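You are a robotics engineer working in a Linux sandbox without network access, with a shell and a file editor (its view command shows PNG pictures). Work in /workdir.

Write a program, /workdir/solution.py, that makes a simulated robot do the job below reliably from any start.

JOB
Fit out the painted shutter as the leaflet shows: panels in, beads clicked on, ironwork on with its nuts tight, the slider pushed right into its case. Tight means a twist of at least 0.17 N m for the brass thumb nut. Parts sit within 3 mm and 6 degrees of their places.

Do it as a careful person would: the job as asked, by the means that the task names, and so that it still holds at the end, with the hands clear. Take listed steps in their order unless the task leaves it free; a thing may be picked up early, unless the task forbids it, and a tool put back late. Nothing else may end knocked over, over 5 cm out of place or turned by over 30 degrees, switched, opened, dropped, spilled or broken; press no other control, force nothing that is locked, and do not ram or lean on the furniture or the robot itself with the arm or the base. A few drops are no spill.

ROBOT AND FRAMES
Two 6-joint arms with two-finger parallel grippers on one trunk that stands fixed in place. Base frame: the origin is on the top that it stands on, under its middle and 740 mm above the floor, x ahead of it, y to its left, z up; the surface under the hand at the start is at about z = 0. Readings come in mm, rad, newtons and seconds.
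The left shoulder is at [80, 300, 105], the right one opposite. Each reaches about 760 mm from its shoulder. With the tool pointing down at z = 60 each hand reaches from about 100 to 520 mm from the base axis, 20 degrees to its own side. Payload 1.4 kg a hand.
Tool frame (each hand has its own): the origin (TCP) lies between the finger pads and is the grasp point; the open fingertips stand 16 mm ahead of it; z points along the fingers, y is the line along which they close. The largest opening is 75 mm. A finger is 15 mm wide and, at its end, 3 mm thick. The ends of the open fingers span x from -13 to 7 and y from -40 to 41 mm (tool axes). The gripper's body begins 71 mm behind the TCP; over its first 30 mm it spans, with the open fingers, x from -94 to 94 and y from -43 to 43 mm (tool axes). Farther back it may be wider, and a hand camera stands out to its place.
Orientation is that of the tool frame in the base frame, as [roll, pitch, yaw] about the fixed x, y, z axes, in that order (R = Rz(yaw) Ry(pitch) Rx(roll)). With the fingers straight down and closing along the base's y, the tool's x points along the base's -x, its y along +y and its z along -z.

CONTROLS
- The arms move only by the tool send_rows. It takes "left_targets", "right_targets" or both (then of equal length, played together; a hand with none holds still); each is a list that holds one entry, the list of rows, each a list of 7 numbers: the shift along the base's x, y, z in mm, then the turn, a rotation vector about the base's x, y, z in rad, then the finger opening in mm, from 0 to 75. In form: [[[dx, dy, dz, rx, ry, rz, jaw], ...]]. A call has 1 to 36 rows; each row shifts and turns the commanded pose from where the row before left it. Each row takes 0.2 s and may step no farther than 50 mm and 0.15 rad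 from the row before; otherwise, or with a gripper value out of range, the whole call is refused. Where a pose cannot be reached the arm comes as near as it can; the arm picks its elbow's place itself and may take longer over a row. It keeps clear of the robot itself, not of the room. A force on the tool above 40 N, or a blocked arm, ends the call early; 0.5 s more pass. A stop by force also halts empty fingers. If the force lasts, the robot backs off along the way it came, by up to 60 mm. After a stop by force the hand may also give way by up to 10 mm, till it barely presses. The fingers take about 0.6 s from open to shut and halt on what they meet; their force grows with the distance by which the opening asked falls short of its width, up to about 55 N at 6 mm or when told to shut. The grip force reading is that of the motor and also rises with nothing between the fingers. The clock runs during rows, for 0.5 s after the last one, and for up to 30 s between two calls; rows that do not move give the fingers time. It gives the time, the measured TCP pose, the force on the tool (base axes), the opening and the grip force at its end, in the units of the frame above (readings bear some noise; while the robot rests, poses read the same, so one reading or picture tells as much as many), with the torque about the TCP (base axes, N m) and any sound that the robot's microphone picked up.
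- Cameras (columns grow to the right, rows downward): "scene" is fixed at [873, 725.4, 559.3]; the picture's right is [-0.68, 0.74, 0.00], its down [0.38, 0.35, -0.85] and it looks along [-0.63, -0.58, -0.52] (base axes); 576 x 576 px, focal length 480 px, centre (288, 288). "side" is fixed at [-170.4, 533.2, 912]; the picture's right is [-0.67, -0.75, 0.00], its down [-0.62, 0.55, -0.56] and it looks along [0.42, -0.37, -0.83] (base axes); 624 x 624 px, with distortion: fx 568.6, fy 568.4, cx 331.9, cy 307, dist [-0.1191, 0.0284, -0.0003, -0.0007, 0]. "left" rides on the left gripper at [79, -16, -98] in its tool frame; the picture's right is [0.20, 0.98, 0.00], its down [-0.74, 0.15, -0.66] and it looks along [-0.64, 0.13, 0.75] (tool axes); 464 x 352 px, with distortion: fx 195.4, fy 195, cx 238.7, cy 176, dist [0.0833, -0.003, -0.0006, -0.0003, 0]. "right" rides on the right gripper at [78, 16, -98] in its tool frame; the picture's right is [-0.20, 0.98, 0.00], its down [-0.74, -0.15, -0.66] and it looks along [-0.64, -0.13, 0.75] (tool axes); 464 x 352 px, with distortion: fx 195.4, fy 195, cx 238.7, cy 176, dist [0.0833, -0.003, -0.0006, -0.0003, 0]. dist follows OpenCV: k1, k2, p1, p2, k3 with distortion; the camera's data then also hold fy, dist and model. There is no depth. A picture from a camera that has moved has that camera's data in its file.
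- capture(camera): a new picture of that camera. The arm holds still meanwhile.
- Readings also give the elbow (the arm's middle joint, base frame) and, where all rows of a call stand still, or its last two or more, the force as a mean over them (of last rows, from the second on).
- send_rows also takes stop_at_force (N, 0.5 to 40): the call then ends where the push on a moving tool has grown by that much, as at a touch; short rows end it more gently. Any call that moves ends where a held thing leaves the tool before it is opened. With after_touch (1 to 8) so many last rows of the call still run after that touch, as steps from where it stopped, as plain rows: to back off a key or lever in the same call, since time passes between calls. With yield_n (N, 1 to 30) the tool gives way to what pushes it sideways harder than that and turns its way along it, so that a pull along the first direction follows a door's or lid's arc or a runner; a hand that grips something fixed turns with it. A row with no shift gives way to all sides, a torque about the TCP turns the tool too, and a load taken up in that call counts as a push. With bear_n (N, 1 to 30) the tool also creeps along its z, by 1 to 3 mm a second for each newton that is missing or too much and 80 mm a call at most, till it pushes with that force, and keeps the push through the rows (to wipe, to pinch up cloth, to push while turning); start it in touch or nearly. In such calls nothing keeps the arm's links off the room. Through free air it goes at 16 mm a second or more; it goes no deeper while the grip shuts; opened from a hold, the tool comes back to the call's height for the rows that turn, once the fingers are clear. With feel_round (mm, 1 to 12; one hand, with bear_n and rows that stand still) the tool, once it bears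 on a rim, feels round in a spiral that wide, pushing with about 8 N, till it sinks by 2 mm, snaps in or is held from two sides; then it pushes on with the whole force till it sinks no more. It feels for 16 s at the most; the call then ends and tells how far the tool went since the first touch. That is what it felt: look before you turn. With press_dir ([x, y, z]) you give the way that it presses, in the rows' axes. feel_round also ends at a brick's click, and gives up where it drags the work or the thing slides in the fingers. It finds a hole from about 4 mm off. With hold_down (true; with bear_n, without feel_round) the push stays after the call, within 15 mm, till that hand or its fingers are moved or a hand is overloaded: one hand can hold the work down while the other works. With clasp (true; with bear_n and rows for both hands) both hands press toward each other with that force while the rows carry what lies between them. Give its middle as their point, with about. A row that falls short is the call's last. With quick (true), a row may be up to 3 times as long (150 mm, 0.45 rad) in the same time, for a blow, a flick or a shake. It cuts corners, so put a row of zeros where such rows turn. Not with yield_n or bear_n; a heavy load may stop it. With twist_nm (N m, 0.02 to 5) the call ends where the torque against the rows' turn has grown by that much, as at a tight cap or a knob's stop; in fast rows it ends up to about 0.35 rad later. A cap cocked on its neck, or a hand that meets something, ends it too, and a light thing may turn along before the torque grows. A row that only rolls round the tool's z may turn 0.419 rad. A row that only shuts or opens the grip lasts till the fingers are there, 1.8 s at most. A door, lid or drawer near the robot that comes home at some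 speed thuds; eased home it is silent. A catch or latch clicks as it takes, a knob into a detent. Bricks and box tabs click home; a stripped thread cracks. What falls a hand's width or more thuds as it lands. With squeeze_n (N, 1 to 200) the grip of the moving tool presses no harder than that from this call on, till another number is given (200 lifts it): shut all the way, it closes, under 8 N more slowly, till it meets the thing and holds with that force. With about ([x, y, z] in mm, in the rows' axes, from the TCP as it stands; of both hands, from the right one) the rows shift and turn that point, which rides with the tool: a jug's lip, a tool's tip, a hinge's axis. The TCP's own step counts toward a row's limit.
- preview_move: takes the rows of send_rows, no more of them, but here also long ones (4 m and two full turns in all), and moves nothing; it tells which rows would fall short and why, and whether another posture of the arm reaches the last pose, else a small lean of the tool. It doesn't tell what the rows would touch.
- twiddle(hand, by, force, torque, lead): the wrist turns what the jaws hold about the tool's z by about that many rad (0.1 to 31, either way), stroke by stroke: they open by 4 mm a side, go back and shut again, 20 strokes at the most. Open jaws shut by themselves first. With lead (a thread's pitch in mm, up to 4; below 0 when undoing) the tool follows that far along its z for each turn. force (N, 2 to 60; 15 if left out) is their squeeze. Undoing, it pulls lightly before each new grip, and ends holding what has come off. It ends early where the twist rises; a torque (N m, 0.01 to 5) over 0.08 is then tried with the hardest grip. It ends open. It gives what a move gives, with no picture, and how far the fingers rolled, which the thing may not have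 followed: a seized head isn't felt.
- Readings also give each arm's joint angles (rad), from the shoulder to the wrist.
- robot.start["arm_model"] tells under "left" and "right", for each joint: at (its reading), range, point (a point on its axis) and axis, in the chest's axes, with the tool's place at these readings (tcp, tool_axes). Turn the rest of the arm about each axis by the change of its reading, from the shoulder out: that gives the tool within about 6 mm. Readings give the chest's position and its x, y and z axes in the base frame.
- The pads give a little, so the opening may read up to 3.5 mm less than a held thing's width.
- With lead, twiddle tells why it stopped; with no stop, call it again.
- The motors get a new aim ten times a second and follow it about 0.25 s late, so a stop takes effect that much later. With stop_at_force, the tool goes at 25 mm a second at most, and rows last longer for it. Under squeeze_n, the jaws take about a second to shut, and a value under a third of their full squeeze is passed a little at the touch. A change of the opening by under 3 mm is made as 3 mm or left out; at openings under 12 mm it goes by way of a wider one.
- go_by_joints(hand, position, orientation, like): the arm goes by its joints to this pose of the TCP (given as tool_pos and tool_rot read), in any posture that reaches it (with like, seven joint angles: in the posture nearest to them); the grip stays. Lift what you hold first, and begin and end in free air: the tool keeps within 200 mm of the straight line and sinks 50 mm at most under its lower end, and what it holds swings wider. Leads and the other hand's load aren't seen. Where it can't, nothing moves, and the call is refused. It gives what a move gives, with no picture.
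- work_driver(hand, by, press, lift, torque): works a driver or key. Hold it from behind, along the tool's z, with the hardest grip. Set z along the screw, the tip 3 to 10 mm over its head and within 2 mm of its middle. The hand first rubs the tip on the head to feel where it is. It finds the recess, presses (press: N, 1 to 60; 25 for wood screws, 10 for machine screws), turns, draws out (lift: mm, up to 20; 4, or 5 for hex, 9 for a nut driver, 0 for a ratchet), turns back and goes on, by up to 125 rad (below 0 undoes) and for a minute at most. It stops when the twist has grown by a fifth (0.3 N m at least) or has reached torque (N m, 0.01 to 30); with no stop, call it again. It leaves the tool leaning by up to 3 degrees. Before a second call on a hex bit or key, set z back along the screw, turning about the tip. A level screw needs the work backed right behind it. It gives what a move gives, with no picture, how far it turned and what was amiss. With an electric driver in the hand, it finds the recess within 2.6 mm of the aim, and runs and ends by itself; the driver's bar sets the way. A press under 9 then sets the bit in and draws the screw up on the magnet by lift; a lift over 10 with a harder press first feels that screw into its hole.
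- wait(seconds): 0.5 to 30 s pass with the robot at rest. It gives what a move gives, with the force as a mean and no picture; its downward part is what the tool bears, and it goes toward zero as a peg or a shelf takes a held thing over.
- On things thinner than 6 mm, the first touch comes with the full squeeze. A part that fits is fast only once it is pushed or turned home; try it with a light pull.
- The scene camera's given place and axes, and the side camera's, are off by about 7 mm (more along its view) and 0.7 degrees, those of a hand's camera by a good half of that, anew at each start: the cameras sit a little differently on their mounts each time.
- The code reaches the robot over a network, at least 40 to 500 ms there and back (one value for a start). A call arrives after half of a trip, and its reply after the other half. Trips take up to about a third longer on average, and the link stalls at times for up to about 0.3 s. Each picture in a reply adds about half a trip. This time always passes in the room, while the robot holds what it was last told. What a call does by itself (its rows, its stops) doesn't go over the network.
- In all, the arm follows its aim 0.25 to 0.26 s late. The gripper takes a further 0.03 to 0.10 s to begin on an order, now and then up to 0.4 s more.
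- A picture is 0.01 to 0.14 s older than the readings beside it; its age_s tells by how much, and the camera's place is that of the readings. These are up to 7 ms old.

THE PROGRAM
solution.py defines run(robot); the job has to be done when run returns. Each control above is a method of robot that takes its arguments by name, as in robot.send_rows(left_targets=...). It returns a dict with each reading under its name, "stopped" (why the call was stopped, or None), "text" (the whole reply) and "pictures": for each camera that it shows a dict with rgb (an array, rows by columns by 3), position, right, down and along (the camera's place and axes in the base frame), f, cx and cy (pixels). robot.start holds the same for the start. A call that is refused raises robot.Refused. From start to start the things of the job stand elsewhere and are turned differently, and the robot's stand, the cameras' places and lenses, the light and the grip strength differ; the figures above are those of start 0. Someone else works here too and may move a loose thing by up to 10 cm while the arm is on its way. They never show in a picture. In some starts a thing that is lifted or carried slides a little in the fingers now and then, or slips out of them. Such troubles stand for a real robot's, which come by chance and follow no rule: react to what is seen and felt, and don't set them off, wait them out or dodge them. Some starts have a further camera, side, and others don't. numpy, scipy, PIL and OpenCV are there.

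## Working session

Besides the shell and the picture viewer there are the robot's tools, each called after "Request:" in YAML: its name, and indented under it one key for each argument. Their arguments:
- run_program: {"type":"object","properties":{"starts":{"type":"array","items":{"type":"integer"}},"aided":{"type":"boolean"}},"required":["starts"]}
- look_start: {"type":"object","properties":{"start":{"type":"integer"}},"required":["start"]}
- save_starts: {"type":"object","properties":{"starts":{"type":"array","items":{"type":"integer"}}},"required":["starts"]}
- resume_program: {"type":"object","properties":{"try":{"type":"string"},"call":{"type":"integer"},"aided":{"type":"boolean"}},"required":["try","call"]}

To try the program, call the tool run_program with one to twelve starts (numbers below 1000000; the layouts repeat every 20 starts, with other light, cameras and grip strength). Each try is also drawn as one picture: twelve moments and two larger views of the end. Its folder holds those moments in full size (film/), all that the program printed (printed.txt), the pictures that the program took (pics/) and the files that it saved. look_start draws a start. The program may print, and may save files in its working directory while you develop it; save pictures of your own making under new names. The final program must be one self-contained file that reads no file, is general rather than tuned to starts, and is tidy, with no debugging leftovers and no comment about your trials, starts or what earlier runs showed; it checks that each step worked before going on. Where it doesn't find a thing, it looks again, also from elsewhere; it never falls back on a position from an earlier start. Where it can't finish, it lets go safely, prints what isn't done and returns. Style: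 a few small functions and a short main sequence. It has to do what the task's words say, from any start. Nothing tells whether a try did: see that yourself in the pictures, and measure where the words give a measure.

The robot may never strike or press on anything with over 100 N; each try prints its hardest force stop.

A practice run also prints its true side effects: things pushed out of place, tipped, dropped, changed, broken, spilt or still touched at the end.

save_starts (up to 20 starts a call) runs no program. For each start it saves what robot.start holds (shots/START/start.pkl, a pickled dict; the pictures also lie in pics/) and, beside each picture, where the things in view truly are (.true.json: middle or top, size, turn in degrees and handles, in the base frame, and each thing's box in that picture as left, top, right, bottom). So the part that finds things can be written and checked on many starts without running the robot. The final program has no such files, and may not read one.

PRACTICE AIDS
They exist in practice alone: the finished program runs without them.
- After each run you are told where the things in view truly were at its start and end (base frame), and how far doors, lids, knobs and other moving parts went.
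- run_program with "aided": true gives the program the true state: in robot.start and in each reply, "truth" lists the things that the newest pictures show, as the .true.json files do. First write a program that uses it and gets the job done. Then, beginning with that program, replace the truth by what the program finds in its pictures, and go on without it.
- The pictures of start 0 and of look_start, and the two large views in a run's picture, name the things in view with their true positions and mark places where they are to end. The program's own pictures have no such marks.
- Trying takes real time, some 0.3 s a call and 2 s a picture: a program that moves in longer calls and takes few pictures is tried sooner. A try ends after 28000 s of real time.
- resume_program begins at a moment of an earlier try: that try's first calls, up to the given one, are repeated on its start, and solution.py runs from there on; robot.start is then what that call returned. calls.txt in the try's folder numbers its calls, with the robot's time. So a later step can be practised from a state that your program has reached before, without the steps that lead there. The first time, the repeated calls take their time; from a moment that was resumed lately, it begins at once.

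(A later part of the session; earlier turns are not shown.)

```bash
cd /workdir && sed -n 1,420p src/e_job.py
```

```text
# ---------------------------------------------------------------- the job

# What the left hand looks at to see its side of the bench; mirrored for the right.
SIGHTS = [(120, 440), (150, 220), (40, 60), (-90, 0), (-150, 200), (-20, 320), (-130, 460)]
LEVELS = (BOARD, TOP + 8)    # about where loose parts lie: beside the shutter or on it
# Where a part that has caught is tried next: mm along the tool's x and y, and degrees about its z.
PECKS = [(0, 0, 0), (0, 0, 0), (1.7, 0, 0), (-1.7, 0, 0), (0, 1.3, .4), (0, -1.3, -.4)]
# Degrees by which a part that is held by a round piece may turn about the tool's x and z.
WOBBLE = {"handle": (3, .3), "slider": (.7, 2.5)}
TIGHT = .23      # N m, with a margin for the wrist's friction


def track(view, arm, parts):
    """Finds the held part in the hand: near where it was taken, unless it has clearly slid."""
    tool, (roll, yaw) = view.pose @ inv(arm.mount), WOBBLE.get(arm.held.kind, (.7, .7))

    def fitted(slides, doubt, reaches):
        guesses = [Part(arm.held.kind, tool @ shift(x, 0, z) @ turn(1, a) @ arm.taken) for x, z, a in slides]
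        return [fit_part([view], guess, parts, doubt, reaches, tool @ shift(0, 0, 9)) for guess in guesses]

    def merit(part):
        moved = to_vector(inv(tool) @ part.pose @ inv(arm.taken))
        return part.score - .03 * norm(moved[:3]) - .5 * norm(moved[3:])

    fits = fitted([(0, 0, 0), (2.2, 0, 0), (-2.2, 0, 0), (0, 2.2, 0), (0, -2.2, 0)],
                  spread((1.2, .3, .6), (roll, 1.5, yaw)), (5, 3, 2, 2))
    if max(fits, key=merit).score < .5:
        fits += fitted([(0, 0, 0), (0, 6, 0), (8, 0, 0), (-8, 0, 0), (0, 2, .2), (0, 2, -.2)],
                       spread((4, .3, 3), (roll, 6, yaw)), (10, 7, 5, 3, 2, 2))
    best = max(fits, key=merit)
    arm.held.pose, arm.held.score = inv(tool) @ best.pose, best.score
    say("    track %.2f %.2f" % (fits[0].score, best.score), mm(arm.held.pose @ inv(arm.taken)))
    if best.score > max(fits[0].score + .15, .4):
        say("  SLID", mm(arm.held.pose @ inv(arm.taken)), "%.2f %.2f" % (fits[0].score, best.score))
        arm.taken = arm.held.pose


def has_rolled(view, arm, parts):
    """Whether the held hinge has rolled about its knuckle, which lets the hand sink as if the hinge went on."""
    knuckle = shift(0, 29.6, 7.6)
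    poses = [view.pose @ inv(arm.mount) @ arm.held.pose @ knuckle @ turn(0, -a) @ inv(knuckle) for a in np.arange(0, .6, .07)]
    fits = [fit_part([view], Part("hinge", pose), parts, spread(1.5, 2)) for pose in poses]
    say("  rolled?", " ".join("%.2f" % p.score for p in fits), mm(max(fits, key=lambda p: p.score).pose))
    return max(fits, key=lambda p: p.score).pose[2, 2] < np.cos(.12)


def twist(arm):
    return arm.read("moment")[2]


def twist_withstood(arm):
    """Grips the nut and twists it harder and harder; tells whether the wrist's torque shows that it is tight."""
    arm.play([], 0, rest=1, squeeze_n=200)
    origin, torques = arm.reading(), []
    while len(torques) < 16 and arm.read("gripper_width") > 18:
        arm.play([origin @ inv(arm.grasp.pose) @ turn(2, -.03) @ arm.grasp.pose], rest=1, origin=origin)
        torques.append(twist(arm))
        say("%.2f" % torques[-1], end=" ")
        if len(torques) > 2 and np.mean(torques[-2:]) > TIGHT + .04:
            return True
        if len(torques) == 4 and np.mean(torques[1:]) < .09:
            break
    return len(torques) == 16 and np.mean(torques[-4:]) > TIGHT


class Job:
    def __init__(self, robot):
        self.robot, self.parts, self.sounds = robot, [], set()
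        self.arms = [Arm(robot, name, self.sounds) for name in ("left", "right")]
        self.arms[1].other, self.arms[0].other = self.arms
        self.working, self.pecks = self.arms[1], None

    def loose(self, kind):
        return [p for p in self.parts if p.kind == kind and not p.fitted]

    def fitted(self):
        return [p for p in self.parts if p.fitted]

    def clicked(self):
        return any("snap" in sound for sound in self.sounds)

    def others(self, part):
        return [p for p in self.parts if p is not part]

    def unlisted(self, part):
        """Whether what is seen is neither a part on the list, nor a better seen one of its colour, nor the robot."""
        alike = [p for p in self.parts
                 if p.kind == part.kind or p.shape.materials[0] == part.shape.materials[0] and p.score > part.score + .15]
        return not any(p.overlaps(part) for p in alike) and not self.robots_foot(part)

    def robots_foot(self, part):
        """Whether what seems to be ironwork is one of the robot's dark feet."""
        skin = carry(self.working.foot @ inv(self.working.stand) @ part.pose, part.shape.skin)
        return part.shape.materials[0] == BLACK and np.median(TRUNK.distance(skin * (1, 1, 0))) < 8

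    # ------------------------------------------------------------ getting about

    def swing(self, arm, goal, jaw=None):
        """Goes to a pose by the lowest route that keeps clear of things."""
        ends, opening = (arm.reading(), arm.aim(goal)), max(arm.read("gripper_width"), jaw or 0)

        def gap(reading):
            return clearance(arm, arm.true(reading), opening, self.parts, arm.held)

        enough, ways = min(14, gap(ends[0]) - 1, gap(ends[1]) - 1), []
        for route in routes(arm, *ends):
            ways.append((min(gap(between(A, B, t)) for A, B in zip([ends[0]] + route, route) for t in (.5, 1)), route))
            if ways[-1][0] >= enough:
                break
        stopped = arm.play(max(ways, key=lambda way: way[0])[1], jaw)
        if stopped:
            raise Trouble(stopped)
        arm.settle(goal, 4, 2)

    def park(self, arm):
        self.swing(arm, arm.stand @ spot(0, 0, 0, 35 * arm.side) @ shift(210, 0, 150) @ turn(1, -.1) @ DOWN)
        arm.parked = True

    def travel(self, arm, goal, jaw=None):
        if not arm.other.parked:
            self.park(arm.other)
        self.working = arm
        self.swing(arm, arm.leaned(goal), jaw)

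    def rise(self, arm, height):
        arm.settle(arm.leaned(shift(0, 0, height) @ arm.tool()), 4, 3)

    # ------------------------------------------------------------ looking

    def look(self, arm):
        """Takes a picture, and refines the arm's model and the held part's pose by it."""
        view = arm.capture()
        arm.mask_hand(view)
        arm.learn(view, self.parts + ([Part(arm.held.kind, arm.tool() @ arm.held.pose)] if arm.held else []))
        if arm.held:
            track(view, arm, self.parts)
            note_held(view, arm, self.parts)
        return view

    def stations(self, arm, roll=0):
        """Tool poses from which this hand sees its side of the bench."""
        for x, y in SIGHTS:
            x, y, _ = carry(inv(arm.stand), (x, y * arm.side, 0))
            radius = np.clip(np.hypot(x, y) - 70, 165, 430)
            tilt = np.clip((np.hypot(x, y) - radius - 25) / 250, -.2, .35)
            yield arm.stand @ turn(2, np.arctan2(y, x)) @ spot(radius, 0, 175, roll) @ turn(1, -tilt) @ DOWN

    def look_around(self, point):
        """Views of a spot from three sides, by the nearer hand."""
        arm = min(self.arms, key=lambda a: abs(norm(a.stand[:2, 3] - point[:2]) - 250))
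        radial, views = np.degrees(np.arctan2(*(point - arm.stand[:3, 3])[1::-1])), []
        for roll in (70, 0, -70):
            poses = [spot(*point[:2], height, radial + share * roll) @ shift(out, 0, 0) @ turn(1, -tilt) @ DOWN
                     for share in (1, .5) for height in (105, 140)
                     for out, tilt in ((-45, .25), (-10, 0), (40, -.2), (-120, .45), (-200, .6))]
            poses = sorted((p for p in poses if arm.slack(arm.angles(p)) > .05), key=lambda p: stretch(arm.angles(p)) > .2)
            pose = next((p for p in poses if clearance(arm, p, 75, self.parts) > 20), None)
            if pose is not None:
                self.travel(arm, pose, 75)
                views.append(self.look(arm))
        return views or [self.look(arm)]

    def scan(self, view, kinds, level=BOARD):
        """Takes the loose parts in view into the list; of those that overlap or are too many, the better seen stay."""
        kept = self.fitted()
        middle = np.r_[view.pose[:2, 3] + 180 * view.pose[:2, 2], level]
        found = [p for kind in kinds for p in detect(view, kind, middle, 270, kept)
                 if p.whole and p.score > .5 and not self.robots_foot(p)]
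        for part in found:
            part.sure = part.score > .62 and part.pose[2, 2] > .998
            if "bead" in part.kind:
                part.pose = nearest_alike(part.kind, part.pose, spot(0, 0, 0, heading(part.pose)))
        for part in sorted(found + [p for p in self.parts if not p.fitted], key=lambda p: -p.score - p.shape.radius / 400):
            if sum(p.kind == part.kind for p in kept) < len(STEPS[part.kind]) and not any(part.overlaps(p) for p in kept):
                kept.append(part)
        self.parts = kept

    def locate(self, kind, guess):
        """Studies from several sides how a part that is not on the list lies, at or near a guessed pose."""
        fallen = Part(kind, resting(SHAPES[kind], guess, self.parts)[0])
        views, leads = self.look_around(fallen.middle()), []
        seen = [(p, view) for view in views for level in LEVELS
                for p in detect(view, kind, (*fallen.middle()[:2], level), 170, self.fitted())]
        for part, view in sorted(seen, key=lambda pair: -pair[0].score):
            if self.unlisted(part) and all(norm(part.middle() - p.middle()) > 4 for p, _ in leads):
                leads.append((part, view))
        found = [examine([view] + [v for v in views if v is not view], kind, part.pose, self.parts)
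                 for part, view in leads[:3] + [(fallen, views[0])]]
        part = max(filter(self.unlisted, found), key=lambda p: p.score, default=fallen)
        if part.score < .66:    # it may lean on something
            found = [refit(views, kind, part.pose @ rolled(kind, roll), self.parts) for roll in range(30, 360, 30)]
            found += tumbled(views, fallen, self.parts)
            part = max([part, *filter(self.unlisted, found)], key=lambda p: p.score - .04 * (p is not part))
        say("  locate", "%.2f" % part.score, self.robot.n, kind, len(views), " ".join("%.2f" % p.score for p in found), mm(part.pose))
        note_part(views, part)
        if part.score > .36:
            part.pose = nearest_alike(kind, part.pose, guess) if "bead" in kind else part.pose
            part.sure = part.studied = True
            self.parts.append(part)

    def search(self, kind):
        """Looks over the whole bench, in more and more ways, till a loose part of this kind is found."""
        for roll, arm in itertools.product((65, -65, 0), sorted(self.arms, key=lambda a: a is not self.working)):
            for pose in self.stations(arm, roll):
                self.travel(arm, pose, 75)
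                view = self.look(arm)
                for level in LEVELS:
                    self.scan(view, [kind], level)
                if self.loose(kind):
                    say("  search", self.robot.n, kind, roll, "%.2f" % self.loose(kind)[0].score, mm(self.loose(kind)[0].pose))
                    return

    def survey(self):
        """Finds the shutter, calibrates each arm on it and lists the loose parts."""
        pictures = self.robot.start["pictures"]
        overviews = [View(pictures[camera]) for camera in ("scene", "side") if camera in pictures]
        shutter = shutter_match(overviews, (350, 0), 600, range(-12, 13, 3))
        for arm in self.arms:
            arm.stand = inv(shutter) @ arm.foot
        for arm in self.arms:
            for roll in (0, 20, -20):
                views = []
                for pose in list(self.stations(arm, roll)):
                    self.travel(arm, pose, 75)
                    views.append(arm.capture())
                if arm.calibrate(views, (2, 3, 1, 4, 5, 0, 6)):
                    break
            else:
                raise Trouble(f"the {arm.name} camera cannot make out the shutter")
            for view in views:
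                self.scan(view, STEPS)

    # ------------------------------------------------------------ handling

    def confirm(self, arm, part, grip, thorough):
        """Looks at a loose part from near, and makes sure that it still lies about as expected."""
        view, others, doubtful = self.look(arm), self.others(part), thorough and not part.studied
        seen, rivals = refit([view], part.kind, part.pose, others), []
        if doubtful or thorough and seen.score < .4:
            rivals = [examine([view], part.kind, seen.pose, others)]
            rivals += detect(view, part.kind, part.pose[:3, 3], 140, self.fitted())
        for rival in rivals:
            rival.pose = nearest_alike(part.kind, rival.pose, part.pose)
            off = to_vector(inv(part.pose) @ rival.pose)
            if rival.score > max(.55, seen.score + .2) and norm(off[:3]) < 23 and norm(off[3:]) < .2:
                seen = rival
        other_way = max([p.score for p in rivals if doubtful and p.overlaps(seen) and apart(p.pose, seen.pose) > 8],
                        default=0)
        say("  confirm %d %.2f" % (self.robot.n, seen.score), mm(inv(part.pose) @ seen.pose), "%.2f" % other_way)
        note_part([view], seen)
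        if seen.score < max(other_way, .4 if doubtful else .28) or apart(seen.pose, part.pose) > (25 if thorough else 12):
            arm.give_up(part.pose @ grip.pose, "it lies otherwise than it seemed")
        part.pose = seen.pose

    def pick(self, arm, part, grip):
        """Looks at a part twice on the way down and grips it, anew if the hand is drawn aside by that."""
        self.travel(arm, shift(0, 0, 45) @ part.pose @ grip.pose @ shift(0, 0, -10), 75)
        part.sure = False
        self.confirm(arm, part, grip, True)
        part.studied = False
        arm.move(arm.leaned(shift(0, 0, 12) @ part.pose @ grip.pose @ shift(0, 0, -10)), jaw=grip.opening, rest=1,
                 stop_at_force=20)
        self.confirm(arm, part, grip, False)
        goal = part.pose @ grip.pose
        arm.settle(goal @ shift(*17 * unit(goal[2, :3] * (1, 0, 1))), 1.2, 3, stop_at_force=20)
        for last in (False, True):
            arm.settle(goal, 1.2, 5, stop_at_force=20)
            before = arm.tool()
            say("  at grip", mm(inv(goal) @ before), end="")
            if apart(before, goal) > 6:
                arm.give_up(goal, "the hand does not get to it")
            held = abs(arm.grip(0) - grip.width + .5) < 3.2
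            say(" width", arm.read("gripper_width"), mm(inv(goal) @ arm.tool()))
            if held and (last or norm((inv(before) @ arm.tool())[[0, 2], 3]) < 1.1):
                break
            arm.grip(grip.opening)
            if not held:
                arm.give_up(goal, "the grip failed")
        self.parts.remove(part)
        part.pose = arm.taken = from_vector(to_vector(inv(arm.tool()) @ goal) * (1, 0, 1, 0, 1, 0)) @ inv(grip.pose)
        arm.held, arm.grasp = part, grip

    def dislodge(self, arm, bead, grip):
        """Shoves a bead off what it lies against, where that cramps the grip. Tells whether it did."""
        cramp = room_cost(arm, bead.pose @ grip.pose, grip.opening, self.others(bead))
        if cramp <= CRAMPED or abs(bead.pose[2, 0]) > .08:
            return False
        cost, way = shove(self.arms, bead, self.others(bead))
        say("  shove?", self.robot.n, "%.1f %.1f" % (cost, cramp))
        if cost >= cramp:
            return False
        arm, tools, opening = way
        self.travel(arm, shift(0, 0, 45) @ tools[0], 75)
        self.look(arm)
        arm.grip(opening)
        arm.shunned.append(tools[0])
        bead.sure = False
        arm.settle(shift(0, 0, 16) @ tools[0], 1.2, 3, stop_at_force=15)
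        arm.settle(tools[0], 1.2, 3, stop_at_force=15)
        say("  SHOVE", self.robot.n, arm.name, mm(tools[0]), mm(inv(tools[0]) @ arm.tool()), brief(arm))
        if apart(arm.tool(), tools[0]) < 6:
            arm.play([arm.aim(tool) for tool in tools[1:]], stop_at_force=10)
        say("  shoved", self.robot.n, mm(inv(tools[-1]) @ arm.tool()), brief(arm))
        self.rise(arm, 40)
        arm.grip(75)
        return True

    def release(self, arm):
        """Opens the fingers and draws them clear."""
        part, arm.held = arm.held, None
        part.pose = arm.tool() @ part.pose
        self.parts.append(part)
        sideways = arm.tool()[2, 2] > -.4
        arm.grip(arm.grasp.opening + 12 * sideways)
        arm.settle(arm.leaned(arm.tool() @ shift(0, 0, -45 if sideways else -20)), 4, 2)
        self.rise(arm, 30)
        arm.grip(75)
        return part

    def set_down(self, arm, pose, within=9):
        """Lifts the held part, carries it to a free spot and lets it go there."""
        self.rise(arm, 30)
        self.travel(arm, shift(0, 0, 25) @ pose @ inv(arm.held.pose))
        self.look(arm)
        goal = pose @ inv(arm.held.pose)
        arm.settle(shift(0, 0, 7) @ goal, 2, 3)
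        arm.move(shift(0, 0, -3) @ goal, stop_at_force=10)
        say("  set down", self.robot.n, mm(inv(pose) @ arm.tool() @ arm.held.pose), brief(arm))
        if apart(arm.tool(), goal) > within:
            arm.give_up(goal, "it cannot be set down there")
        part = self.release(arm)
        part.sure = pose[2, 2] > .999 and part.score > .4
        floor = carry(pose, part.shape.corners)[:, 2].min() - part.shape.corners[:, 2].min()
        lying = laid(part.kind, stance(part.kind, pose))
        part.pose = spot(*part.middle()[:2], floor, heading(part.pose)) @ shift(*-part.shape.middle[:2], 0) @ lying

    def insert(self, arm, place, peck):
        """Lines the held part up with its place and pushes it in, feeling for the way where it catches."""
        kind = arm.held.kind
        out, first, last = ENTRIES[kind]

        def tool_at(distance):
            return shift(*distance * out) @ place @ inv(arm.held.pose) @ spot(*peck[:2], 0, peck[2])

        def left():
            say("  in?", self.robot.n, mm(inv(place) @ arm.tool() @ arm.held.pose), brief(arm))
            return 0 if "bead" in kind and self.clicked() else way_to_go(kind, arm.tool() @ arm.held.pose, place) - last

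        if not entered(kind, arm.tool() @ arm.held.pose, place):
            for distance, within in ((first + 12, 2), (first + 5, .8), (first + 2, .7)):
                self.look(arm)
                if arm.held.score < .25:
                    raise Trouble("it has turned in the fingers")
                arm.settle(arm.leaned(tool_at(distance)), within, 4)
            say("  hover", self.robot.n, mm(inv(place) @ arm.tool() @ arm.held.pose))
            self.sounds.clear()
            arm.move(tool_at(first - 2), stop_at_force=12)
        elif left() < 2.9:
            return True
        for feel in (0,) if kind == "handle" else (0, 3):
            if feel:
                arm.press(-out, 12, feel_round=feel)
                if -5 < left() < 3:
                    return True
            arm.move(tool_at(last - 3), stop_at_force=14)
            arm.press(-out, 10)
            if -5 < left() < 3:
                return True
        return False

    def drive_home(self, arm):
        """Clicks a bead on or pushes the slider to its stop, and then eases the push."""
        kind = arm.held.kind
        for newtons in [18] if kind == "slider" else (18, 26, 30) if "bead" in kind else []:
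            if kind == "slider" or not self.clicked():
                arm.press(-ENTRIES[kind][0], newtons)
                say("  pressed", newtons, (arm.tool() @ arm.held.pose)[:3, 3], brief(arm))
        arm.press(-ENTRIES[kind][0], 1)
        if kind == "hinge" and has_rolled(self.look(arm), arm, self.parts):
            raise Trouble("it has missed its stud and rolled in the fingers")
        return "bead" not in kind or self.clicked()

    def tighten(self, arm):
        """Runs the nut down, stroke by stroke, till it withstands a measured twist."""
        run = [arm.aim(tool) for tool in arm.strokes[arm.grasp.tilt]]

        def nearest():
            return int(np.argmin([apart(arm.reading(), reading) for reading in run]))

        def astray():
            miss = to_vector(inv(run[nearest()]) @ arm.reading())
            return norm(miss[:3]) > 8 or norm(miss[3:5]) > .09

        nut, arm.held, tight = arm.held, None, False
        say("  stroke", len(run), nearest(), end=" ")
        for k in range(750 // len(run)):
            ahead = [arm.reading()] + run[nearest():-1:3] + run[-1:]
            stopped = arm.play(ahead, 0, squeeze_n=45, twist_nm=.2 if k else .5, quick=True)
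            if arm.read("gripper_width") < 18 or astray():
                say("ASTRAY", mm(inv(run[nearest()]) @ arm.reading()), brief(arm))
                break
            down, origin = stopped or twist(arm) > .15, arm.reading() if stopped else ahead[-1]
            if down:
                say("\n  stop", k, "%.2f" % twist(arm), mm(inv(run[nearest()]) @ arm.reading()), brief(arm)[:90], end=" ")
            if arm.play([origin] + run[nearest():0:-3] + run[:1], 36, origin=origin, quick=True) or astray():
                say("CAUGHT", mm(inv(run[nearest()]) @ arm.reading()), brief(arm))
                break
            say("[%.0f]" % norm((arm.reading() - run[0])[:3, 3]), end="")
            if down:
                arm.settle(arm.true(run[0]), 1, 3)
                tight = twist_withstood(arm)
            if tight:
                break
        say("strokes", k, tight, self.sounds)
        after_tight(self, arm)
        arm.play([], 36, rest=1, squeeze_n=200)
        arm.held = nut
        return tight

    def sits(self, part, place, views):
```

```bash
cd /workdir && sed -n 420,540p src/e_job.py; cat src/f_run.py; cat src/dev.py; cat exp/e15.py; cat mkd.sh
```

```text
    def sits(self, part, place, views):
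        part.pose = place
        fit_part(views, part, self.others(part), spread((1.2, 1.2, .4), (.4, .4, 1.2)))
        say("  result %d %.2f %.2f" % (self.robot.n, part.score, inside_score(views, part)), mm(inv(place) @ part.pose))
        note_part(views, part)
        least = .3 if part.kind == "slider" else .35 + .13 / len(views)    # of the slider, only the knob shows
        return part.score * inside_score(views, part) > least and apart(part.pose, place) < 3

    def put(self, arm, place):
        """Puts the held part in its place, makes it fast there and checks how it sits."""
        kind = arm.held.kind
        out, first, _ = ENTRIES[kind]
        if not entered(kind, arm.tool() @ arm.held.pose, place):
            self.rise(arm, 30)
            self.travel(arm, shift(*(first + 20) * out + 20 * (UP - out * out[2])) @ place @ inv(arm.held.pose))
        for peck in PECKS[:3] if "bead" in kind else itertools.islice(self.pecks, len(PECKS)):
            if self.insert(arm, place, peck) and self.drive_home(arm):
                fast = kind != "nut" or self.tighten(arm)
                part = self.release(arm)
                part.fitted = fast and (self.sits(part, place, [self.look(arm)])
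                                        or self.sits(part, place, self.look_around(place[:3, 3])))
                if not part.fitted:
                    raise Trouble("it does not sit fast in its place")
                return
            arm.settle(shift(*(first + 8) * out) @ place @ inv(arm.held.pose), 3, 2)
        goal = place @ inv(arm.held.pose)
        if "bead" in kind:    # then its groove is taken to face up
            arm.held.pose = arm.taken = arm.taken @ rolled(kind, 180)
        arm.give_up(goal, "it does not go in")

    def free_hand(self):
        """After a mishap: sets down what the hand still holds, or finds what it has lost."""
        arm = self.working
        if arm.held and "bead" in arm.held.kind and self.clicked():
            self.release(arm)
        elif arm.held:
            kind, back = arm.held.kind, inv(arm.held.pose)
            roll = stance(kind, DOWN @ arm.held.pose)
            poses = [s @ laid(kind, roll) for s in free_spots(self.arms, kind, roll, self.parts)]
            spots = [(norm((p @ back - arm.tool())[:2, 3]) / 100 + float(reach_cost(arm, p @ back)), (p,)) for p in poses]
            _, choice = cheapest(spots, lambda pose: room_cost(arm, pose @ back, arm.grasp.opening, self.parts))
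            if choice and arm.knocks < 4:
                self.set_down(arm, *choice, 30)
            else:
                arm.move(shift(0, 0, -150) @ arm.tool(), stop_at_force=10)
                self.release(arm)
        else:
            self.rise(arm, 30)
        if arm.lost:
            self.locate(*arm.lost)
            arm.lost = None

    def next_part(self, kind, place):
        """The loose part of this kind that is nearest to a place, once it is known how it lies."""
        for _ in range(6):
            if not self.loose(kind):
                self.search(kind)
            part = min(self.loose(kind), key=lambda p: norm((p.pose - place)[:2, 3]), default=None)
            if part is None:
                break
            if part.sure:
                return part
            self.parts.remove(part)
            self.locate(kind, part.pose)

    def next_move(self, part, place):
        """Plans a part's next move; where that is the other arm's, once more after making room for it."""
        cost, move = plan(self.arms, part, place, self.parts)
        if move and not move[0].other.parked:
            self.park(move[0].other)
            cost, move = plan(self.arms, part, place, self.parts)
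        if move is None:
            part.sure = False
            raise Trouble("it is out of reach")
        say(part.kind, self.robot.n, move[0].name, "tilt %d" % move[1].tilt, "cost %.1f" % cost, mm(part.pose), "->", mm(move[2]))
        return move

    def fit(self, kind, place):
        """Brings a part of this kind to its place, by way of other spots where one grip won't do."""
        mishap, self.pecks = None, itertools.cycle(PECKS)
        self.arms[0].knocks = self.arms[1].knocks = 0
        self.sounds.clear()
        for _ in range(32):
            try:
                if mishap:
                    self.free_hand()
                mishap, part = None, self.next_part(kind, place)
                if part is None:
                    break
                arm, grip, pose = self.next_move(part, place)
                if "bead" in kind and not entered(kind, part.pose, place) and self.dislodge(arm, part, grip):
                    continue
                self.pick(arm, part, grip)
                if norm((pose - place)[:3, 3]) < 1:
                    return self.put(arm, pose)
                self.set_down(arm, pose)
            except Trouble as trouble:
                mishap = trouble
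                say("  TROUBLE", self.robot.n, trouble, brief(self.working))
            if self.working.knocks > 7:
                raise Trouble("the hand keeps running into something")
        raise Trouble(mishap or "it was not found")

    def withdraw(self):
        """Sets down whatever is still held and takes the hand out of the way."""
        for _ in range(3):
            try:
                self.working.lost = None
                self.free_hand()
                return self.park(self.working)
            except Trouble as trouble:
                print(f"The {self.working.name} hand is not clear yet: {trouble}.")


def run(robot):
    job, steps = Job(robot), [(kind, place) for kind, places in STEPS.items() for place in places]
    try:
        job.survey()
        while steps:
            job.fit(*steps[0])
            steps.pop(0)
        print("The shutter is fitted out.")
    except Trouble as trouble:
        print(f"Stopped before a {steps[0][0]} was fitted: {trouble}.")
        print("Not done:", ", ".join(kind for kind, _ in steps))
    finally:
        job.withdraw()


# ======== DEV
import pickle, time, re, os, traceback
np.set_printoptions(precision=1,suppress=True,linewidth=200)
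FILES={}
def out(name,mode='wb'):
    if name not in FILES: FILES[name]=open(name,mode)
    return FILES[name]
def keep(name,item): pickle.dump(item,out(name));out(name).flush()
def say(*a,end='\n'): print(*a,end=end,file=out('say.txt','w'),flush=True)
class Overtime(BaseException): pass
WALL=7000
def mm(T): return '('+' '.join('%.1f'%v for v in to_vector(T)*(1,1,1,57.3,57.3,57.3))+')'
def brief(arm):
    t=[l for l in arm.reply['text'].split('\n') if not re.match(r'(left|right)[_ ](tool|force|moment|grip|joint|elbow|mean)|chest|time_s|truth',l)]
    t=re.sub(r'; the commanded pose[^/]*| \((left|right) hand\)|the (left|right) tool |stopped in ','',' / '.join(t)).replace('the force on the tool changed by as much as was asked','FORCE')
    return 'F%s w%.1f %s'%(np.array(arm.read('force')),arm.read('gripper_width'),t[:200])
def light(r): return {**r,'pictures':{c:None for c in r.get('pictures',{})}}
class Rec:
    def __init__(s,robot):
        s.r=robot; s.Refused=robot.Refused; s.start=robot.start; s.truth=robot.start.get('truth'); s.n=0; s.t0=time.time(); s.waited=s.sim=s.previews=0
        keep('log.stream',('start',{},light(robot.start)))
    def __getattr__(s,n):
        if n.startswith('__'): raise AttributeError(n)
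        def f(**k):
            t=time.time()
            if t-s.t0>WALL: raise Overtime
            r=getattr(s.r,n)(**k)
            if n=='preview_move': s.previews+=1;return r
            r['wall']=time.time()-t; r['cpu']=time.process_time(); s.waited+=r['wall']; s.sim=r.get('time_s',s.sim)
            keep('log.stream',(n,k,light(r))); s.truth=r.get('truth',s.truth); s.n+=1
            return r
        return f
def snap(job):
    d=dict(parts=[(p.kind,p.pose,p.score,p.fitted) for p in job.parts],working=job.working and job.working.name,
      arms=[{k:v for k,v in vars(a).items() if k not in('robot','held','grasp','sounds','previewed','other','strokes')} for a in job.arms])
    for a in d['arms']: a['reply']={k:v for k,v in a['reply'].items() if k!='pictures'}
    return pickle.loads(pickle.dumps(d))
def restore(job,d):
    job.parts=[]
    for k,pose,sc,f in d['parts']:
        p=Part(k,pose,sc);p.fitted=f;p.sure=True;job.parts.append(p)
    for a,v in zip(job.arms,d['arms']):
        vars(a).update(v)
        if a.name==d['working']:job.working=a
SNAPS={};LOOKS=[]
_learn=Arm.learn
def learn(arm,view,parts,**k):
    a=_learn(arm,view,parts,**k);view.look=dict(n=view.n,arm=arm.name,pose=view.pose.copy(),mount=arm.mount,gains=arm.gains,width=view.width,agreement=a,held=False,
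        part=None,parts=[(q.kind,q.pose.copy(),q.fitted) for q in parts]);LOOKS.append(view.look)
    return a
Arm.learn=learn
def note_held(view,arm,parts):
    view.look.update(held=True,part=(arm.held.kind,arm.held.pose.copy(),arm.held.score),before=arm.taken.copy(),parts=[(q.kind,q.pose.copy(),q.fitted) for q in parts])
def note_part(views,p):
    for v in views:v.look.update(part=(p.kind,p.pose.copy(),p.score),parts=[q for q in v.look['parts'] if q[2] or q[0]!=p.kind or norm((q[1]-p.pose)[:3,3])>25])
def after_tight(job,arm):pass
TABLE={0: [873.0, 725.0, 559.0], 1: [1027.0, 992.0, 647.0], 2: [854.0, 797.0, 456.0], 3: [-318.0, 815.0, 563.0], 4: [-587.0, 935.0, 531.0], 5: [3.0, 67.0, 1156.0], 6: [961.0, 1674.0, 510.0], 7: [210.0, 1009.0, 592.0], 8: [-634.0, 1102.0, 386.0], 9: [-28.0, 1021.0, 346.0], 10: [-471.0, 1146.0, 544.0], 11: [-560.0, 1190.0, 486.0], 12: [-376.0, 1110.0, 614.0], 13: [933.0, 1055.0, 650.0], 14: [-586.0, 1020.0, 522.0], 15: [-360.0, 915.0, 499.0], 16: [7.0, -493.0, 1036.0], 17: [-269.0, 966.0, 570.0], 18: [217.0, 1426.0, 553.0], 19: [17.0, -571.0, 898.0]}
def which(R): return min(TABLE,key=lambda s:norm(np.subtract(R.start["pictures"]["scene"]["position"],TABLE[s])))
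_capture=Arm.capture
def capture(arm):
    v=_capture(arm);v.n=getattr(arm.robot,'n',0);return v
Arm.capture=capture
def run(robot):
    R=Rec(robot);t=time.process_time()
    try: main(R)
    except Overtime: say('OVERTIME');print('OVERTIME')
    except Exception: say(traceback.format_exc());print('CRASH')
    finally:
        import resource
        say('calls',R.n,'previews',R.previews,'cpu %.0f'%(time.process_time()-t),'waited %.0f'%R.waited,'wall %.0f'%(time.time()-R.t0),'sim',R.sim,'MB',resource.getrusage(0).ru_maxrss//1024)
        pickle.dump(SNAPS,open('snaps.pkl','wb'));pickle.dump(LOOKS,open('looks.pkl','wb'))
full=main
FAULT=[]
_insert,_drive,_tighten=Job.insert,Job.drive_home,Job.tighten
def insert(job,arm,place,peck):
    if not FAULT: return _insert(job,arm,place,peck)
    mode,peck=FAULT.pop();say('  INJECT',mode,peck)
    if mode=='miss': return _insert(job,arm,place,peck)
    kind=arm.held.kind;job.look(arm);goal=place@inv(arm.held.pose)@spot(*peck[:2],0,peck[2])
    arm.settle(shift(0,0,ENTRIES[kind][1]+6)@goal,1);arm.move(shift(0,0,ENTRIES[kind][1]-3)@goal,stop_at_force=10);job.release(arm)
    raise Trouble('let go on purpose')
Job.insert=insert
def main(R):
    global WALL
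    WALL=2400;job=Job(R);job.survey();rng=np.random.default_rng(int(abs(R.start['pictures']['scene']['position'][0])*10))
    def fault(mode,lo,hi):
        a=rng.uniform(0,6.28);r=rng.uniform(lo,hi);FAULT[:]=[(mode,(round(r*np.cos(a),1),round(r*np.sin(a),1),0))]
    steps=[('hinge',0,'miss',3,4),('hinge',1,'go',4,22),('case',0,'go',4,16),('handle',0,'go',4,14),('panel',0,'go',5,12)]
    if len(job.loose('short bead'))<4:
        job.locate('short bead',spot(-172,183,0,62))
        if len(job.loose('short bead'))==4:
            job.loose=lambda kind:[p for p in Job.loose(job,kind) if p.pose[1,3]<205];job.fit('short bead',STEPS['short bead'][3]);del job.loose
    for kind,k,*f in steps:
        try: fault(*f);job.fit(kind,STEPS[kind][k])
        except Trouble as t: print('FAILED',kind,t);job.withdraw()
    job.withdraw()
#!/bin/sh
cd /workdir; sed 's/^def run(/def main(/' src/f_run.py > exp/e12b.py; ./mk.sh exp/e12a.py exp/e12b.py "$@"
```

```bash
cd /workdir && cat src/c_arm.py
```

```text
# ---------------------------------------------------------------- arms

DOWN = np.diag([-1., 1, -1, 1])                        # the tool with its fingers straight down
FLANGE = shift(-44, 0, -166.25) @ DOWN                 # the tool as seen from the wrist
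LOW = np.array([-2.4, -1.5, -1.0, -3.05, -1.5, -2.04])
HIGH = np.array([2.4, 2.0, 1.45, -.06, 1.5, 2.04])
# The left hand's finger outlines as its camera sees them, each from its root outside over the tip to the inside.
FINGERS = np.array([[[5.3, -25.7, -59.5], [5.4, -25.6, -54.7], [5.3, -8.1, -12.7], [4.9, -3.5, 14.1],
                     [4.6, -.8, 16.3], [-11.4, -.4, 9.3], [-50.5, -2.8, -35.5]],
                    [[3.3, 24.5, -65.6], [5.0, 22.6, -49.4], [5.3, 6.9, -12.4], [5.1, 2.0, 15.3],
                     [3.9, 0, 16.0], [-6.6, -1.5, 12.4], [-49.4, 1.7, -32.4]]])
# Errors of an arm: its foot, joint zeros, sag, the tool's seat, and what holds near the last look alone.
ERRORS = np.r_[spread((20, 20, 5), (1, 1, 3.5)), np.radians([2.5] * 4 + [5] + [.8] * 5), spread(1, .3), spread(.8, .2)]
LOCAL = slice(22, 28)
# Added doubts for a view that fits badly, each with its price: the model fails near there, or the board has been pushed.
MISTRUST = [(np.r_[np.zeros(22), spread(8, 2)], .08), (np.r_[spread((30, 30, 0), (0, 0, 4)), np.zeros(22)], .1)]


def forward(a):
    """The tool's pose, from the arm's foot, at joint angles a."""
    return (turn(2, a[0]) @ shift(20, 0, 105) @ turn(1, a[1]) @ shift(0, 0, 264) @ turn(1, a[2]) @ shift(245, 0, 60)
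            @ turn(1, a[3]) @ shift(0, 0, -74) @ turn(0, a[4]) @ turn(2, a[5]) @ FLANGE)


def inverse(tool):
    """Joint angles for tool poses given from the arm's foot; out of reach the elbow is past its limit."""
    x, y, up, _ = np.moveaxis(tool @ inv(FLANGE), (-2, -1), (0, 1))
    swing, forearm = np.arctan2(y[3], x[3]), np.hypot(245, 60)
    out, aside = np.cos(swing) * x + np.sin(swing) * y, np.cos(swing) * y - np.sin(swing) * x
    pitch = np.arctan2(out[2], up[2])
    r, z = out[3] - 20 + 74 * np.sin(pitch), up[3] - 105 + 74 * np.cos(pitch)
    bend = np.arccos(np.clip((r * r + z * z - 264 ** 2 - forearm ** 2) / (2 * 264 * forearm), -1, 1))
    shoulder = np.arctan2(r, z) - np.arctan2(forearm * np.sin(bend), 264 + forearm * np.cos(bend))
    elbow = bend - np.arctan2(245, 60)
    return np.stack([swing, shoulder, elbow, pitch - shoulder - elbow, -np.arcsin(np.clip(aside[2], -1, 1)),
                     np.arctan2(aside[0], aside[1])], -1)


TUCKED = inverse(shift(270, 0, 200) @ turn(1, -.26) @ DOWN)


def stretch(a):
    """From 0 to 1: how near the arm is to being straight, where its model no longer holds well."""
    return ramp(a[..., 2], -.55, -.95)


def joint_path(corners, step=.12):
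    """Joint angles in even steps from the first corner through the others."""
    path = []
    for a, b in zip(corners, corners[1:]):
        count = int(max(np.abs(b - a).max() / step, norm(forward(a)[:3, 3] - forward(b)[:3, 3]) / (290 * step))) + 1
        path += [a + (b - a) * (k + 1) / count for k in range(count)]
    return path


def routes(arm, start, goal):
    """Ways for the tool from one pose to another: straight, then level at several heights, then more and more drawn in."""
    a, b = inverse(start), inverse(goal)
    straight = [start, *map(forward, joint_path([a, b]))]
    for lift in (None, 0, 12, 25):
        heights = np.linspace(start[2, 3], goal[2, 3], len(straight))
        route = [shift(0, 0, (z if lift is None else heights.max() + lift) - T[2, 3]) @ T for z, T in zip(heights, straight)]
        if arm.slack(inverse(np.array(route))).min() > min(0, arm.slack(a) - .001):
            yield route[1:] if lift is None else route + [goal]
    for tuck in (0, .1, .2, .35, .6, 1):
        corners = [a, *(end + tuck * (TUCKED - end) * (0, 1, 1, 1, 1, 0) for end in (a, b)), b]
        yield list(map(forward, joint_path(corners)))


def between(A, B, t):
    T = shift(*(A[:3, 3] + t * (B[:3, 3] - A[:3, 3])))
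    T[:3, :3] = A[:3, :3] @ from_vector(t * to_vector(inv(A) @ B))[:3, :3]
    return T


def rows_through(poses, jaw):
    return [[*map(float, B[:3, 3] - A[:3, 3]), *map(float, to_vector(B @ inv(A))[3:].round(9)), jaw]
            for A, B in zip(poses, poses[1:])]


class Arm:
    """One arm with its hand camera. Its methods take and give true poses, in shutter axes."""

    def __init__(self, robot, name, sounds):
        self.robot, self.name, self.sounds, self.side = robot, name, sounds, 1 if name == "left" else -1
        self.foot = shift(60, 300 * self.side, 0)           # in the robot's axes
        self.stand = self.foot                              # in shutter axes, once the shutter is found
        self.errors, self.doubt = np.zeros(len(ERRORS)), np.diag(ERRORS ** 2)
        self.reply, self.jaw, self.parked, self.other = robot.start, 75., False, None
        self.held = self.grasp = self.taken = None          # the part in the hand, the grip and its first pose there
        self.lost = None                                    # the kind and the last pose of a part that slipped out
        self.shunned, self.previewed = [], {}               # tool poses that went wrong, and those asked about
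        self.knocks = 0                                     # hard stops in this step; each makes the arm slower
        self.strokes = {}                                   # for each tilt, the tool poses that turn the next nut
        self.looked_from, self.gains = self.reading(), 1
        self.mount = self.given_mount = inv(self.foot @ self.reading()) @ View(robot.start["pictures"][name]).pose

    def read(self, what):
        return self.reply[f"{self.name}_{what}"]

    def reading(self):
        T = shift(*self.read("tool_pos"))
        T[:3, :3] = Rotation.from_euler("xyz", self.read("tool_rot")).as_matrix()
        return inv(self.foot) @ T

    def true(self, reading, errors=None):
        """Where the tool is when it reads so."""
        e, a = self.errors if errors is None else errors, inverse(reading)
        upper, fore, hand = np.sin(a[1]), np.cos(a[1] + a[2]), np.sin(a[1:4].sum())
        sag = [0, e[11] * upper + e[12] * fore, e[13] * fore, e[14] * hand, e[15] * np.sin(a[4]), 0]
        bent = forward(a + np.r_[0, e[6:11]] + sag) @ inv(forward(a)) @ reading
        return self.stand @ from_vector(e[:6]) @ bent @ from_vector(e[16:22] + e[LOCAL])

    def tool(self):
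        return self.true(self.reading())

    def aim(self, goal):
        """The reading at which the tool is at the goal."""
        reading = inv(self.stand @ from_vector(self.errors[:6])) @ goal
        for _ in range(3):
            reading = reading @ inv(self.true(reading)) @ goal
        return reading

    def call(self, control, **arguments):
        self.parked = False
        try:
            self.reply = getattr(self.robot, control)(**arguments)
        except self.robot.Refused as refusal:
            raise Trouble(f"a move was refused: {refusal}")
        self.sounds.add(str(self.reply.get("heard", "")))
        self.knocks += any(words in str(self.reply["stopped"]) for words in ("passed its limit", "blocked"))
        if self.held and self.read("gripper_width") < self.grasp.width - 6:
            self.held, self.lost = None, (self.held.kind, self.tool() @ self.held.pose)
            raise Trouble("it slipped out of the fingers")
        return self.reply

    def play(self, readings, jaw=None, rest=0, origin=None, **options):
        """Moves on through these readings, from the present one unless told otherwise. Returns why it stopped early."""
        self.jaw = self.jaw if jaw is None else float(min(jaw, 75))
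        poses = [self.reading() if origin is None else origin]
        for goal in readings:
            step, start = to_vector(inv(poses[-1]) @ goal), poses[-1]
            count = int(max(norm(step[:3]) / 40 * (1 + self.knocks), norm(step[3:]) / (.4 if "quick" in options else .14))) + 1
            poses += [between(start, goal, (k + 1) / count) for k in range(count)]
        rows = rows_through(poses + poses[-1:] * rest, self.jaw)
        for first in range(0, len(rows), 36):
            if self.call("send_rows", **{self.name + "_targets": [rows[first:first + 36]]}, **options)["stopped"]:
                break
        return self.reply["stopped"]

    def angles(self, goals):
        """Roughly, the joint readings at which the tool is at the goals."""
        return inverse(inv(self.stand @ from_vector(self.errors[:6])) @ goals) - np.r_[0, self.errors[6:11]]

    def slack(self, angles):
        """How far, in rad, joint readings are from the nearest limit; these bind both the read and the true angles."""
        zeros = np.r_[0, self.errors[6:11]]
        return np.minimum(angles + zeros.clip(max=0) - LOW, HIGH - angles - zeros.clip(0)).min(-1)

    def reaches(self, goal):
        """Whether the arm gets to a goal without meeting the robot; asked near the feet, with the other arm parked."""
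        out, key = (goal - self.stand)[:2, 3], tuple(np.rint(goal[:3] * (30, 30, 30, .3)).flat)
        if self.other.parked and min(norm(out), norm((goal - self.other.stand)[:2, 3])) < 215 and key not in self.previewed:
            end = inverse(self.aim(shift(*-4 * unit(out), 0) @ goal))
            path = joint_path([inverse(self.reading()), np.r_[end[0], TUCKED[1:5], end[5]], end], .35)
            rows = rows_through([self.reading(), *map(forward, path)], 75.)
            self.previewed[key] = "every row is in reach" in self.robot.preview_move(**{self.name + "_targets": [rows]})
        return self.previewed.get(key, True)

    def give_up(self, goal, why):
        """Ends a step, and has the planner prefer another tool pose next time."""
        self.shunned.append(goal)
        raise Trouble(why)

    def leaned(self, goal):
        """The goal, leaned outward as little as brings it within reach."""
        x, y = goal[:2, 3] - self.stand[:2, 3]
        pivot = spot(*goal[:3, 3], np.degrees(np.arctan2(y, x)))
        choices = np.array([pivot @ turn(1, -lean) @ inv(pivot) @ goal for lean in np.arange(0, .9, .02)])
        return choices[self.slack(self.angles(choices)).clip(max=.03).argmax()]

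    def move(self, goal, **options):
        return self.play([self.aim(goal)], **options)

    def grip(self, opening):
        self.play([], opening, rest=1)
        return self.read("gripper_width")

    def press(self, way, newtons, **options):
        """Bears on something in a direction."""
        way = unit((self.aim(shift(*10 * way) @ self.tool()) - self.reading())[:3, 3])
        self.play([], rest=6, bear_n=newtons, press_dir=way.tolist(), **options)

    def settle(self, goal, within=.7, tries=5, **options):
        """Creeps up to a goal in free air, against the joints' friction."""
        for _ in range(tries):
            if apart(self.tool(), goal) < within or self.move(goal, rest=1, **options):
                break

    def fingers(self, width):
        return (FINGERS + np.array([[[0, -width / 2, 0]], [[0, width / 2, 0]]])) * (1, self.side, 1)

    def capture(self):
        """A picture that knows the arm's reading and the hand's opening."""
        view = View(self.robot.capture(camera=self.name)["pictures"][self.name])
        view.rgb *= self.gains
        view.reading, view.width = inv(self.foot) @ view.pose @ inv(self.given_mount), self.read("gripper_width")
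        return view

    def mask_hand(self, view):
        hand = np.zeros(view.free.shape, np.uint8)
        for u in view.pixels(carry(inv(self.mount), self.fingers(view.width))):
            cv2.fillPoly(hand, [np.rint(np.vstack([u, (u[-1, 0], 400), (u[0, 0], 400)])).astype(np.int32)], 1)
        hand[int(u[-1, 1]) - 15:] = 1
        view.free &= cv2.dilate(hand, np.ones((7, 7))) == 0

    def calibrate_mount(self, views):
        """Finds the camera's true place on the hand from the open fingers' outlines."""
        ends = self.fingers(75)
        edge = np.repeat(range(6), (6, 25, 14, 1, 4, 25))
        t = np.concatenate([(np.arange(n) + .5) / n for n in np.bincount(edge)])[:, None]
        points = (ends[:, edge] * (1 - t) + ends[:, edge + 1] * t).reshape(-1, 3)
        tangents = ((ends[:, edge + 1] - ends[:, edge]) * np.array([-1, 1])[:, None, None] * self.side).reshape(-1, 3)
        sides, prior = np.tile((ANY, BLACK), (len(points), 1)), np.diag(spread((3, 3, 6), .4) ** -2)

        def seen(d):
            back = inv(self.given_mount @ from_vector(d))
            return carry(back, points), *views[0].normals(carry(back, points), tangents @ back[:3, :3].T)

        def contrast(d):
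            there, normal, _ = seen(d)
            pixels = views[0].pixels(there) + np.array([-3, 3])[:, None, None] * normal
            return sum(-np.diff(tint(view.colours(pixels))[..., 0], axis=0).clip(-.2, 0).mean() for view in views)

        d = max((np.r_[xyz, 0, 0, 0.] for xyz in box(range(-9, 10, 3), range(-9, 10, 3), range(-20, 21, 4))), key=contrast)
        for reach in (8, 6, 4, 3, 2, 2):
            there, normal, moves = seen(d)
            jacobian, H, g = -np.c_[moves, np.cross(there, moves)], prior.copy(), -prior @ d
            for view in views:
                offset, merit = find_edges(view, view.pixels(there), normal, sides, reach)
                weight = 4 / len(views) * merit / (1 + (4 * offset / reach) ** 2)
                H += jacobian.T @ (jacobian * weight[:, None])
                g += jacobian.T @ (weight * offset)
            d = d + np.linalg.solve(H, g)
        self.mount = self.given_mount @ from_vector(d)

    def fade(self, view):
        """Forgets what was local to the last look, the more the farther this one is from it."""
        keep = .9 * np.exp(-norm(to_vector(inv(self.looked_from) @ view.reading) * (1, 1, 1, 200, 200, 200)) / 60)
        far, last = stretch(inverse(view.reading)), self.errors[LOCAL]
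        fresh = np.diag(ERRORS[LOCAL] * (1 + 7 * far * bool(self.held))) ** 2 + np.outer(last, last)
        self.errors[LOCAL] *= keep
        self.doubt[LOCAL] *= keep
        self.doubt[:, LOCAL] *= keep
        self.doubt[LOCAL, LOCAL] += fresh * (1 - keep ** 2)
        self.looked_from = view.reading

    def absorb(self, view, parts, rough):
        """Fits a view and folds the camera pose that it shows into the arm's errors, as a Kalman filter.

        While the model is still rough, the fit starts from many poses. Returns how well the view fits.
        """
        expected = view.pose = self.true(view.reading) @ self.mount
        jacobian = np.array([to_vector(inv(expected) @ self.true(view.reading, self.errors + d) @ self.mount)
                             for d in np.eye(len(ERRORS)) * 1e-5]).T / 1e-5
        before, fits = jacobian @ self.doubt @ jacobian.T, []
        rough = bool(rough or np.trace(before[:3, :3]) > 20)
        for view.pose in camera_guesses(view, before) if rough else [expected]:
            after, agreement = fit_camera(view, expected, before, parts, (14, 10, 7) * rough + (8, 5, 3, 2, 2))
            miss = to_vector(inv(expected) @ view.pose)
            fits.append((agreement - .06 * bool(fits) - miss @ inv(before) @ miss / 400, after, view.pose))
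            if fits[-1][0] > .62:
                break
        agreement, after, view.pose = max(fits, key=lambda fit: fit[0])
        gain, errors = self.doubt @ jacobian.T @ inv(before), self.errors
        for _ in range(3):
            miss = to_vector(inv(self.true(view.reading) @ self.mount) @ view.pose)
            self.errors = errors + gain @ (miss + jacobian @ (self.errors - errors))
        self.doubt = self.doubt - gain @ (before - after) @ gain.T
        return agreement

    def learn(self, view, parts, rough=False):
        """Refines the arm's model by a view; one that fits badly is tried again, trusting the model less."""
        self.fade(view)
        errors, doubt, outcomes = self.errors, self.doubt, []
        for mistrust, price in [(0 * ERRORS, 0)] + MISTRUST:
            self.errors, self.doubt = errors, doubt + np.diag(mistrust ** 2)
            outcomes.append((self.absorb(view, parts, rough) - price, self.errors, self.doubt, view.pose))
            if rough or outcomes[0][0] > .55:
                break
        agreement, self.errors, self.doubt, view.pose = max(outcomes, key=lambda outcome: outcome[0])
        if len(outcomes) > 1:
            say("  mistrust %.2f %.2f %.2f" % tuple(o[0] for o in outcomes), self.errors[LOCAL][:3])
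        return agreement

    def calibrate(self, views, order):
        """Fits the arm's model afresh to views of the shutter, taken in this order. Tells whether they agree."""
        self.errors, self.doubt = np.zeros(len(ERRORS)), np.diag(ERRORS ** 2)
        self.calibrate_mount(views)
        for view in views:
            self.mask_hand(view)
        agreements = [self.learn(views[k], [], rough=True) for k in order]
        say(" ".join("%.2f" % a for a in agreements), self.errors[:3], np.degrees(self.errors[3:11]), 100 * white_balance(views))
        if min(agreements[:2]) < .5:
            return False
        self.gains = white_balance(views)
        for view in views:
            view.rgb *= self.gains
        return True
```

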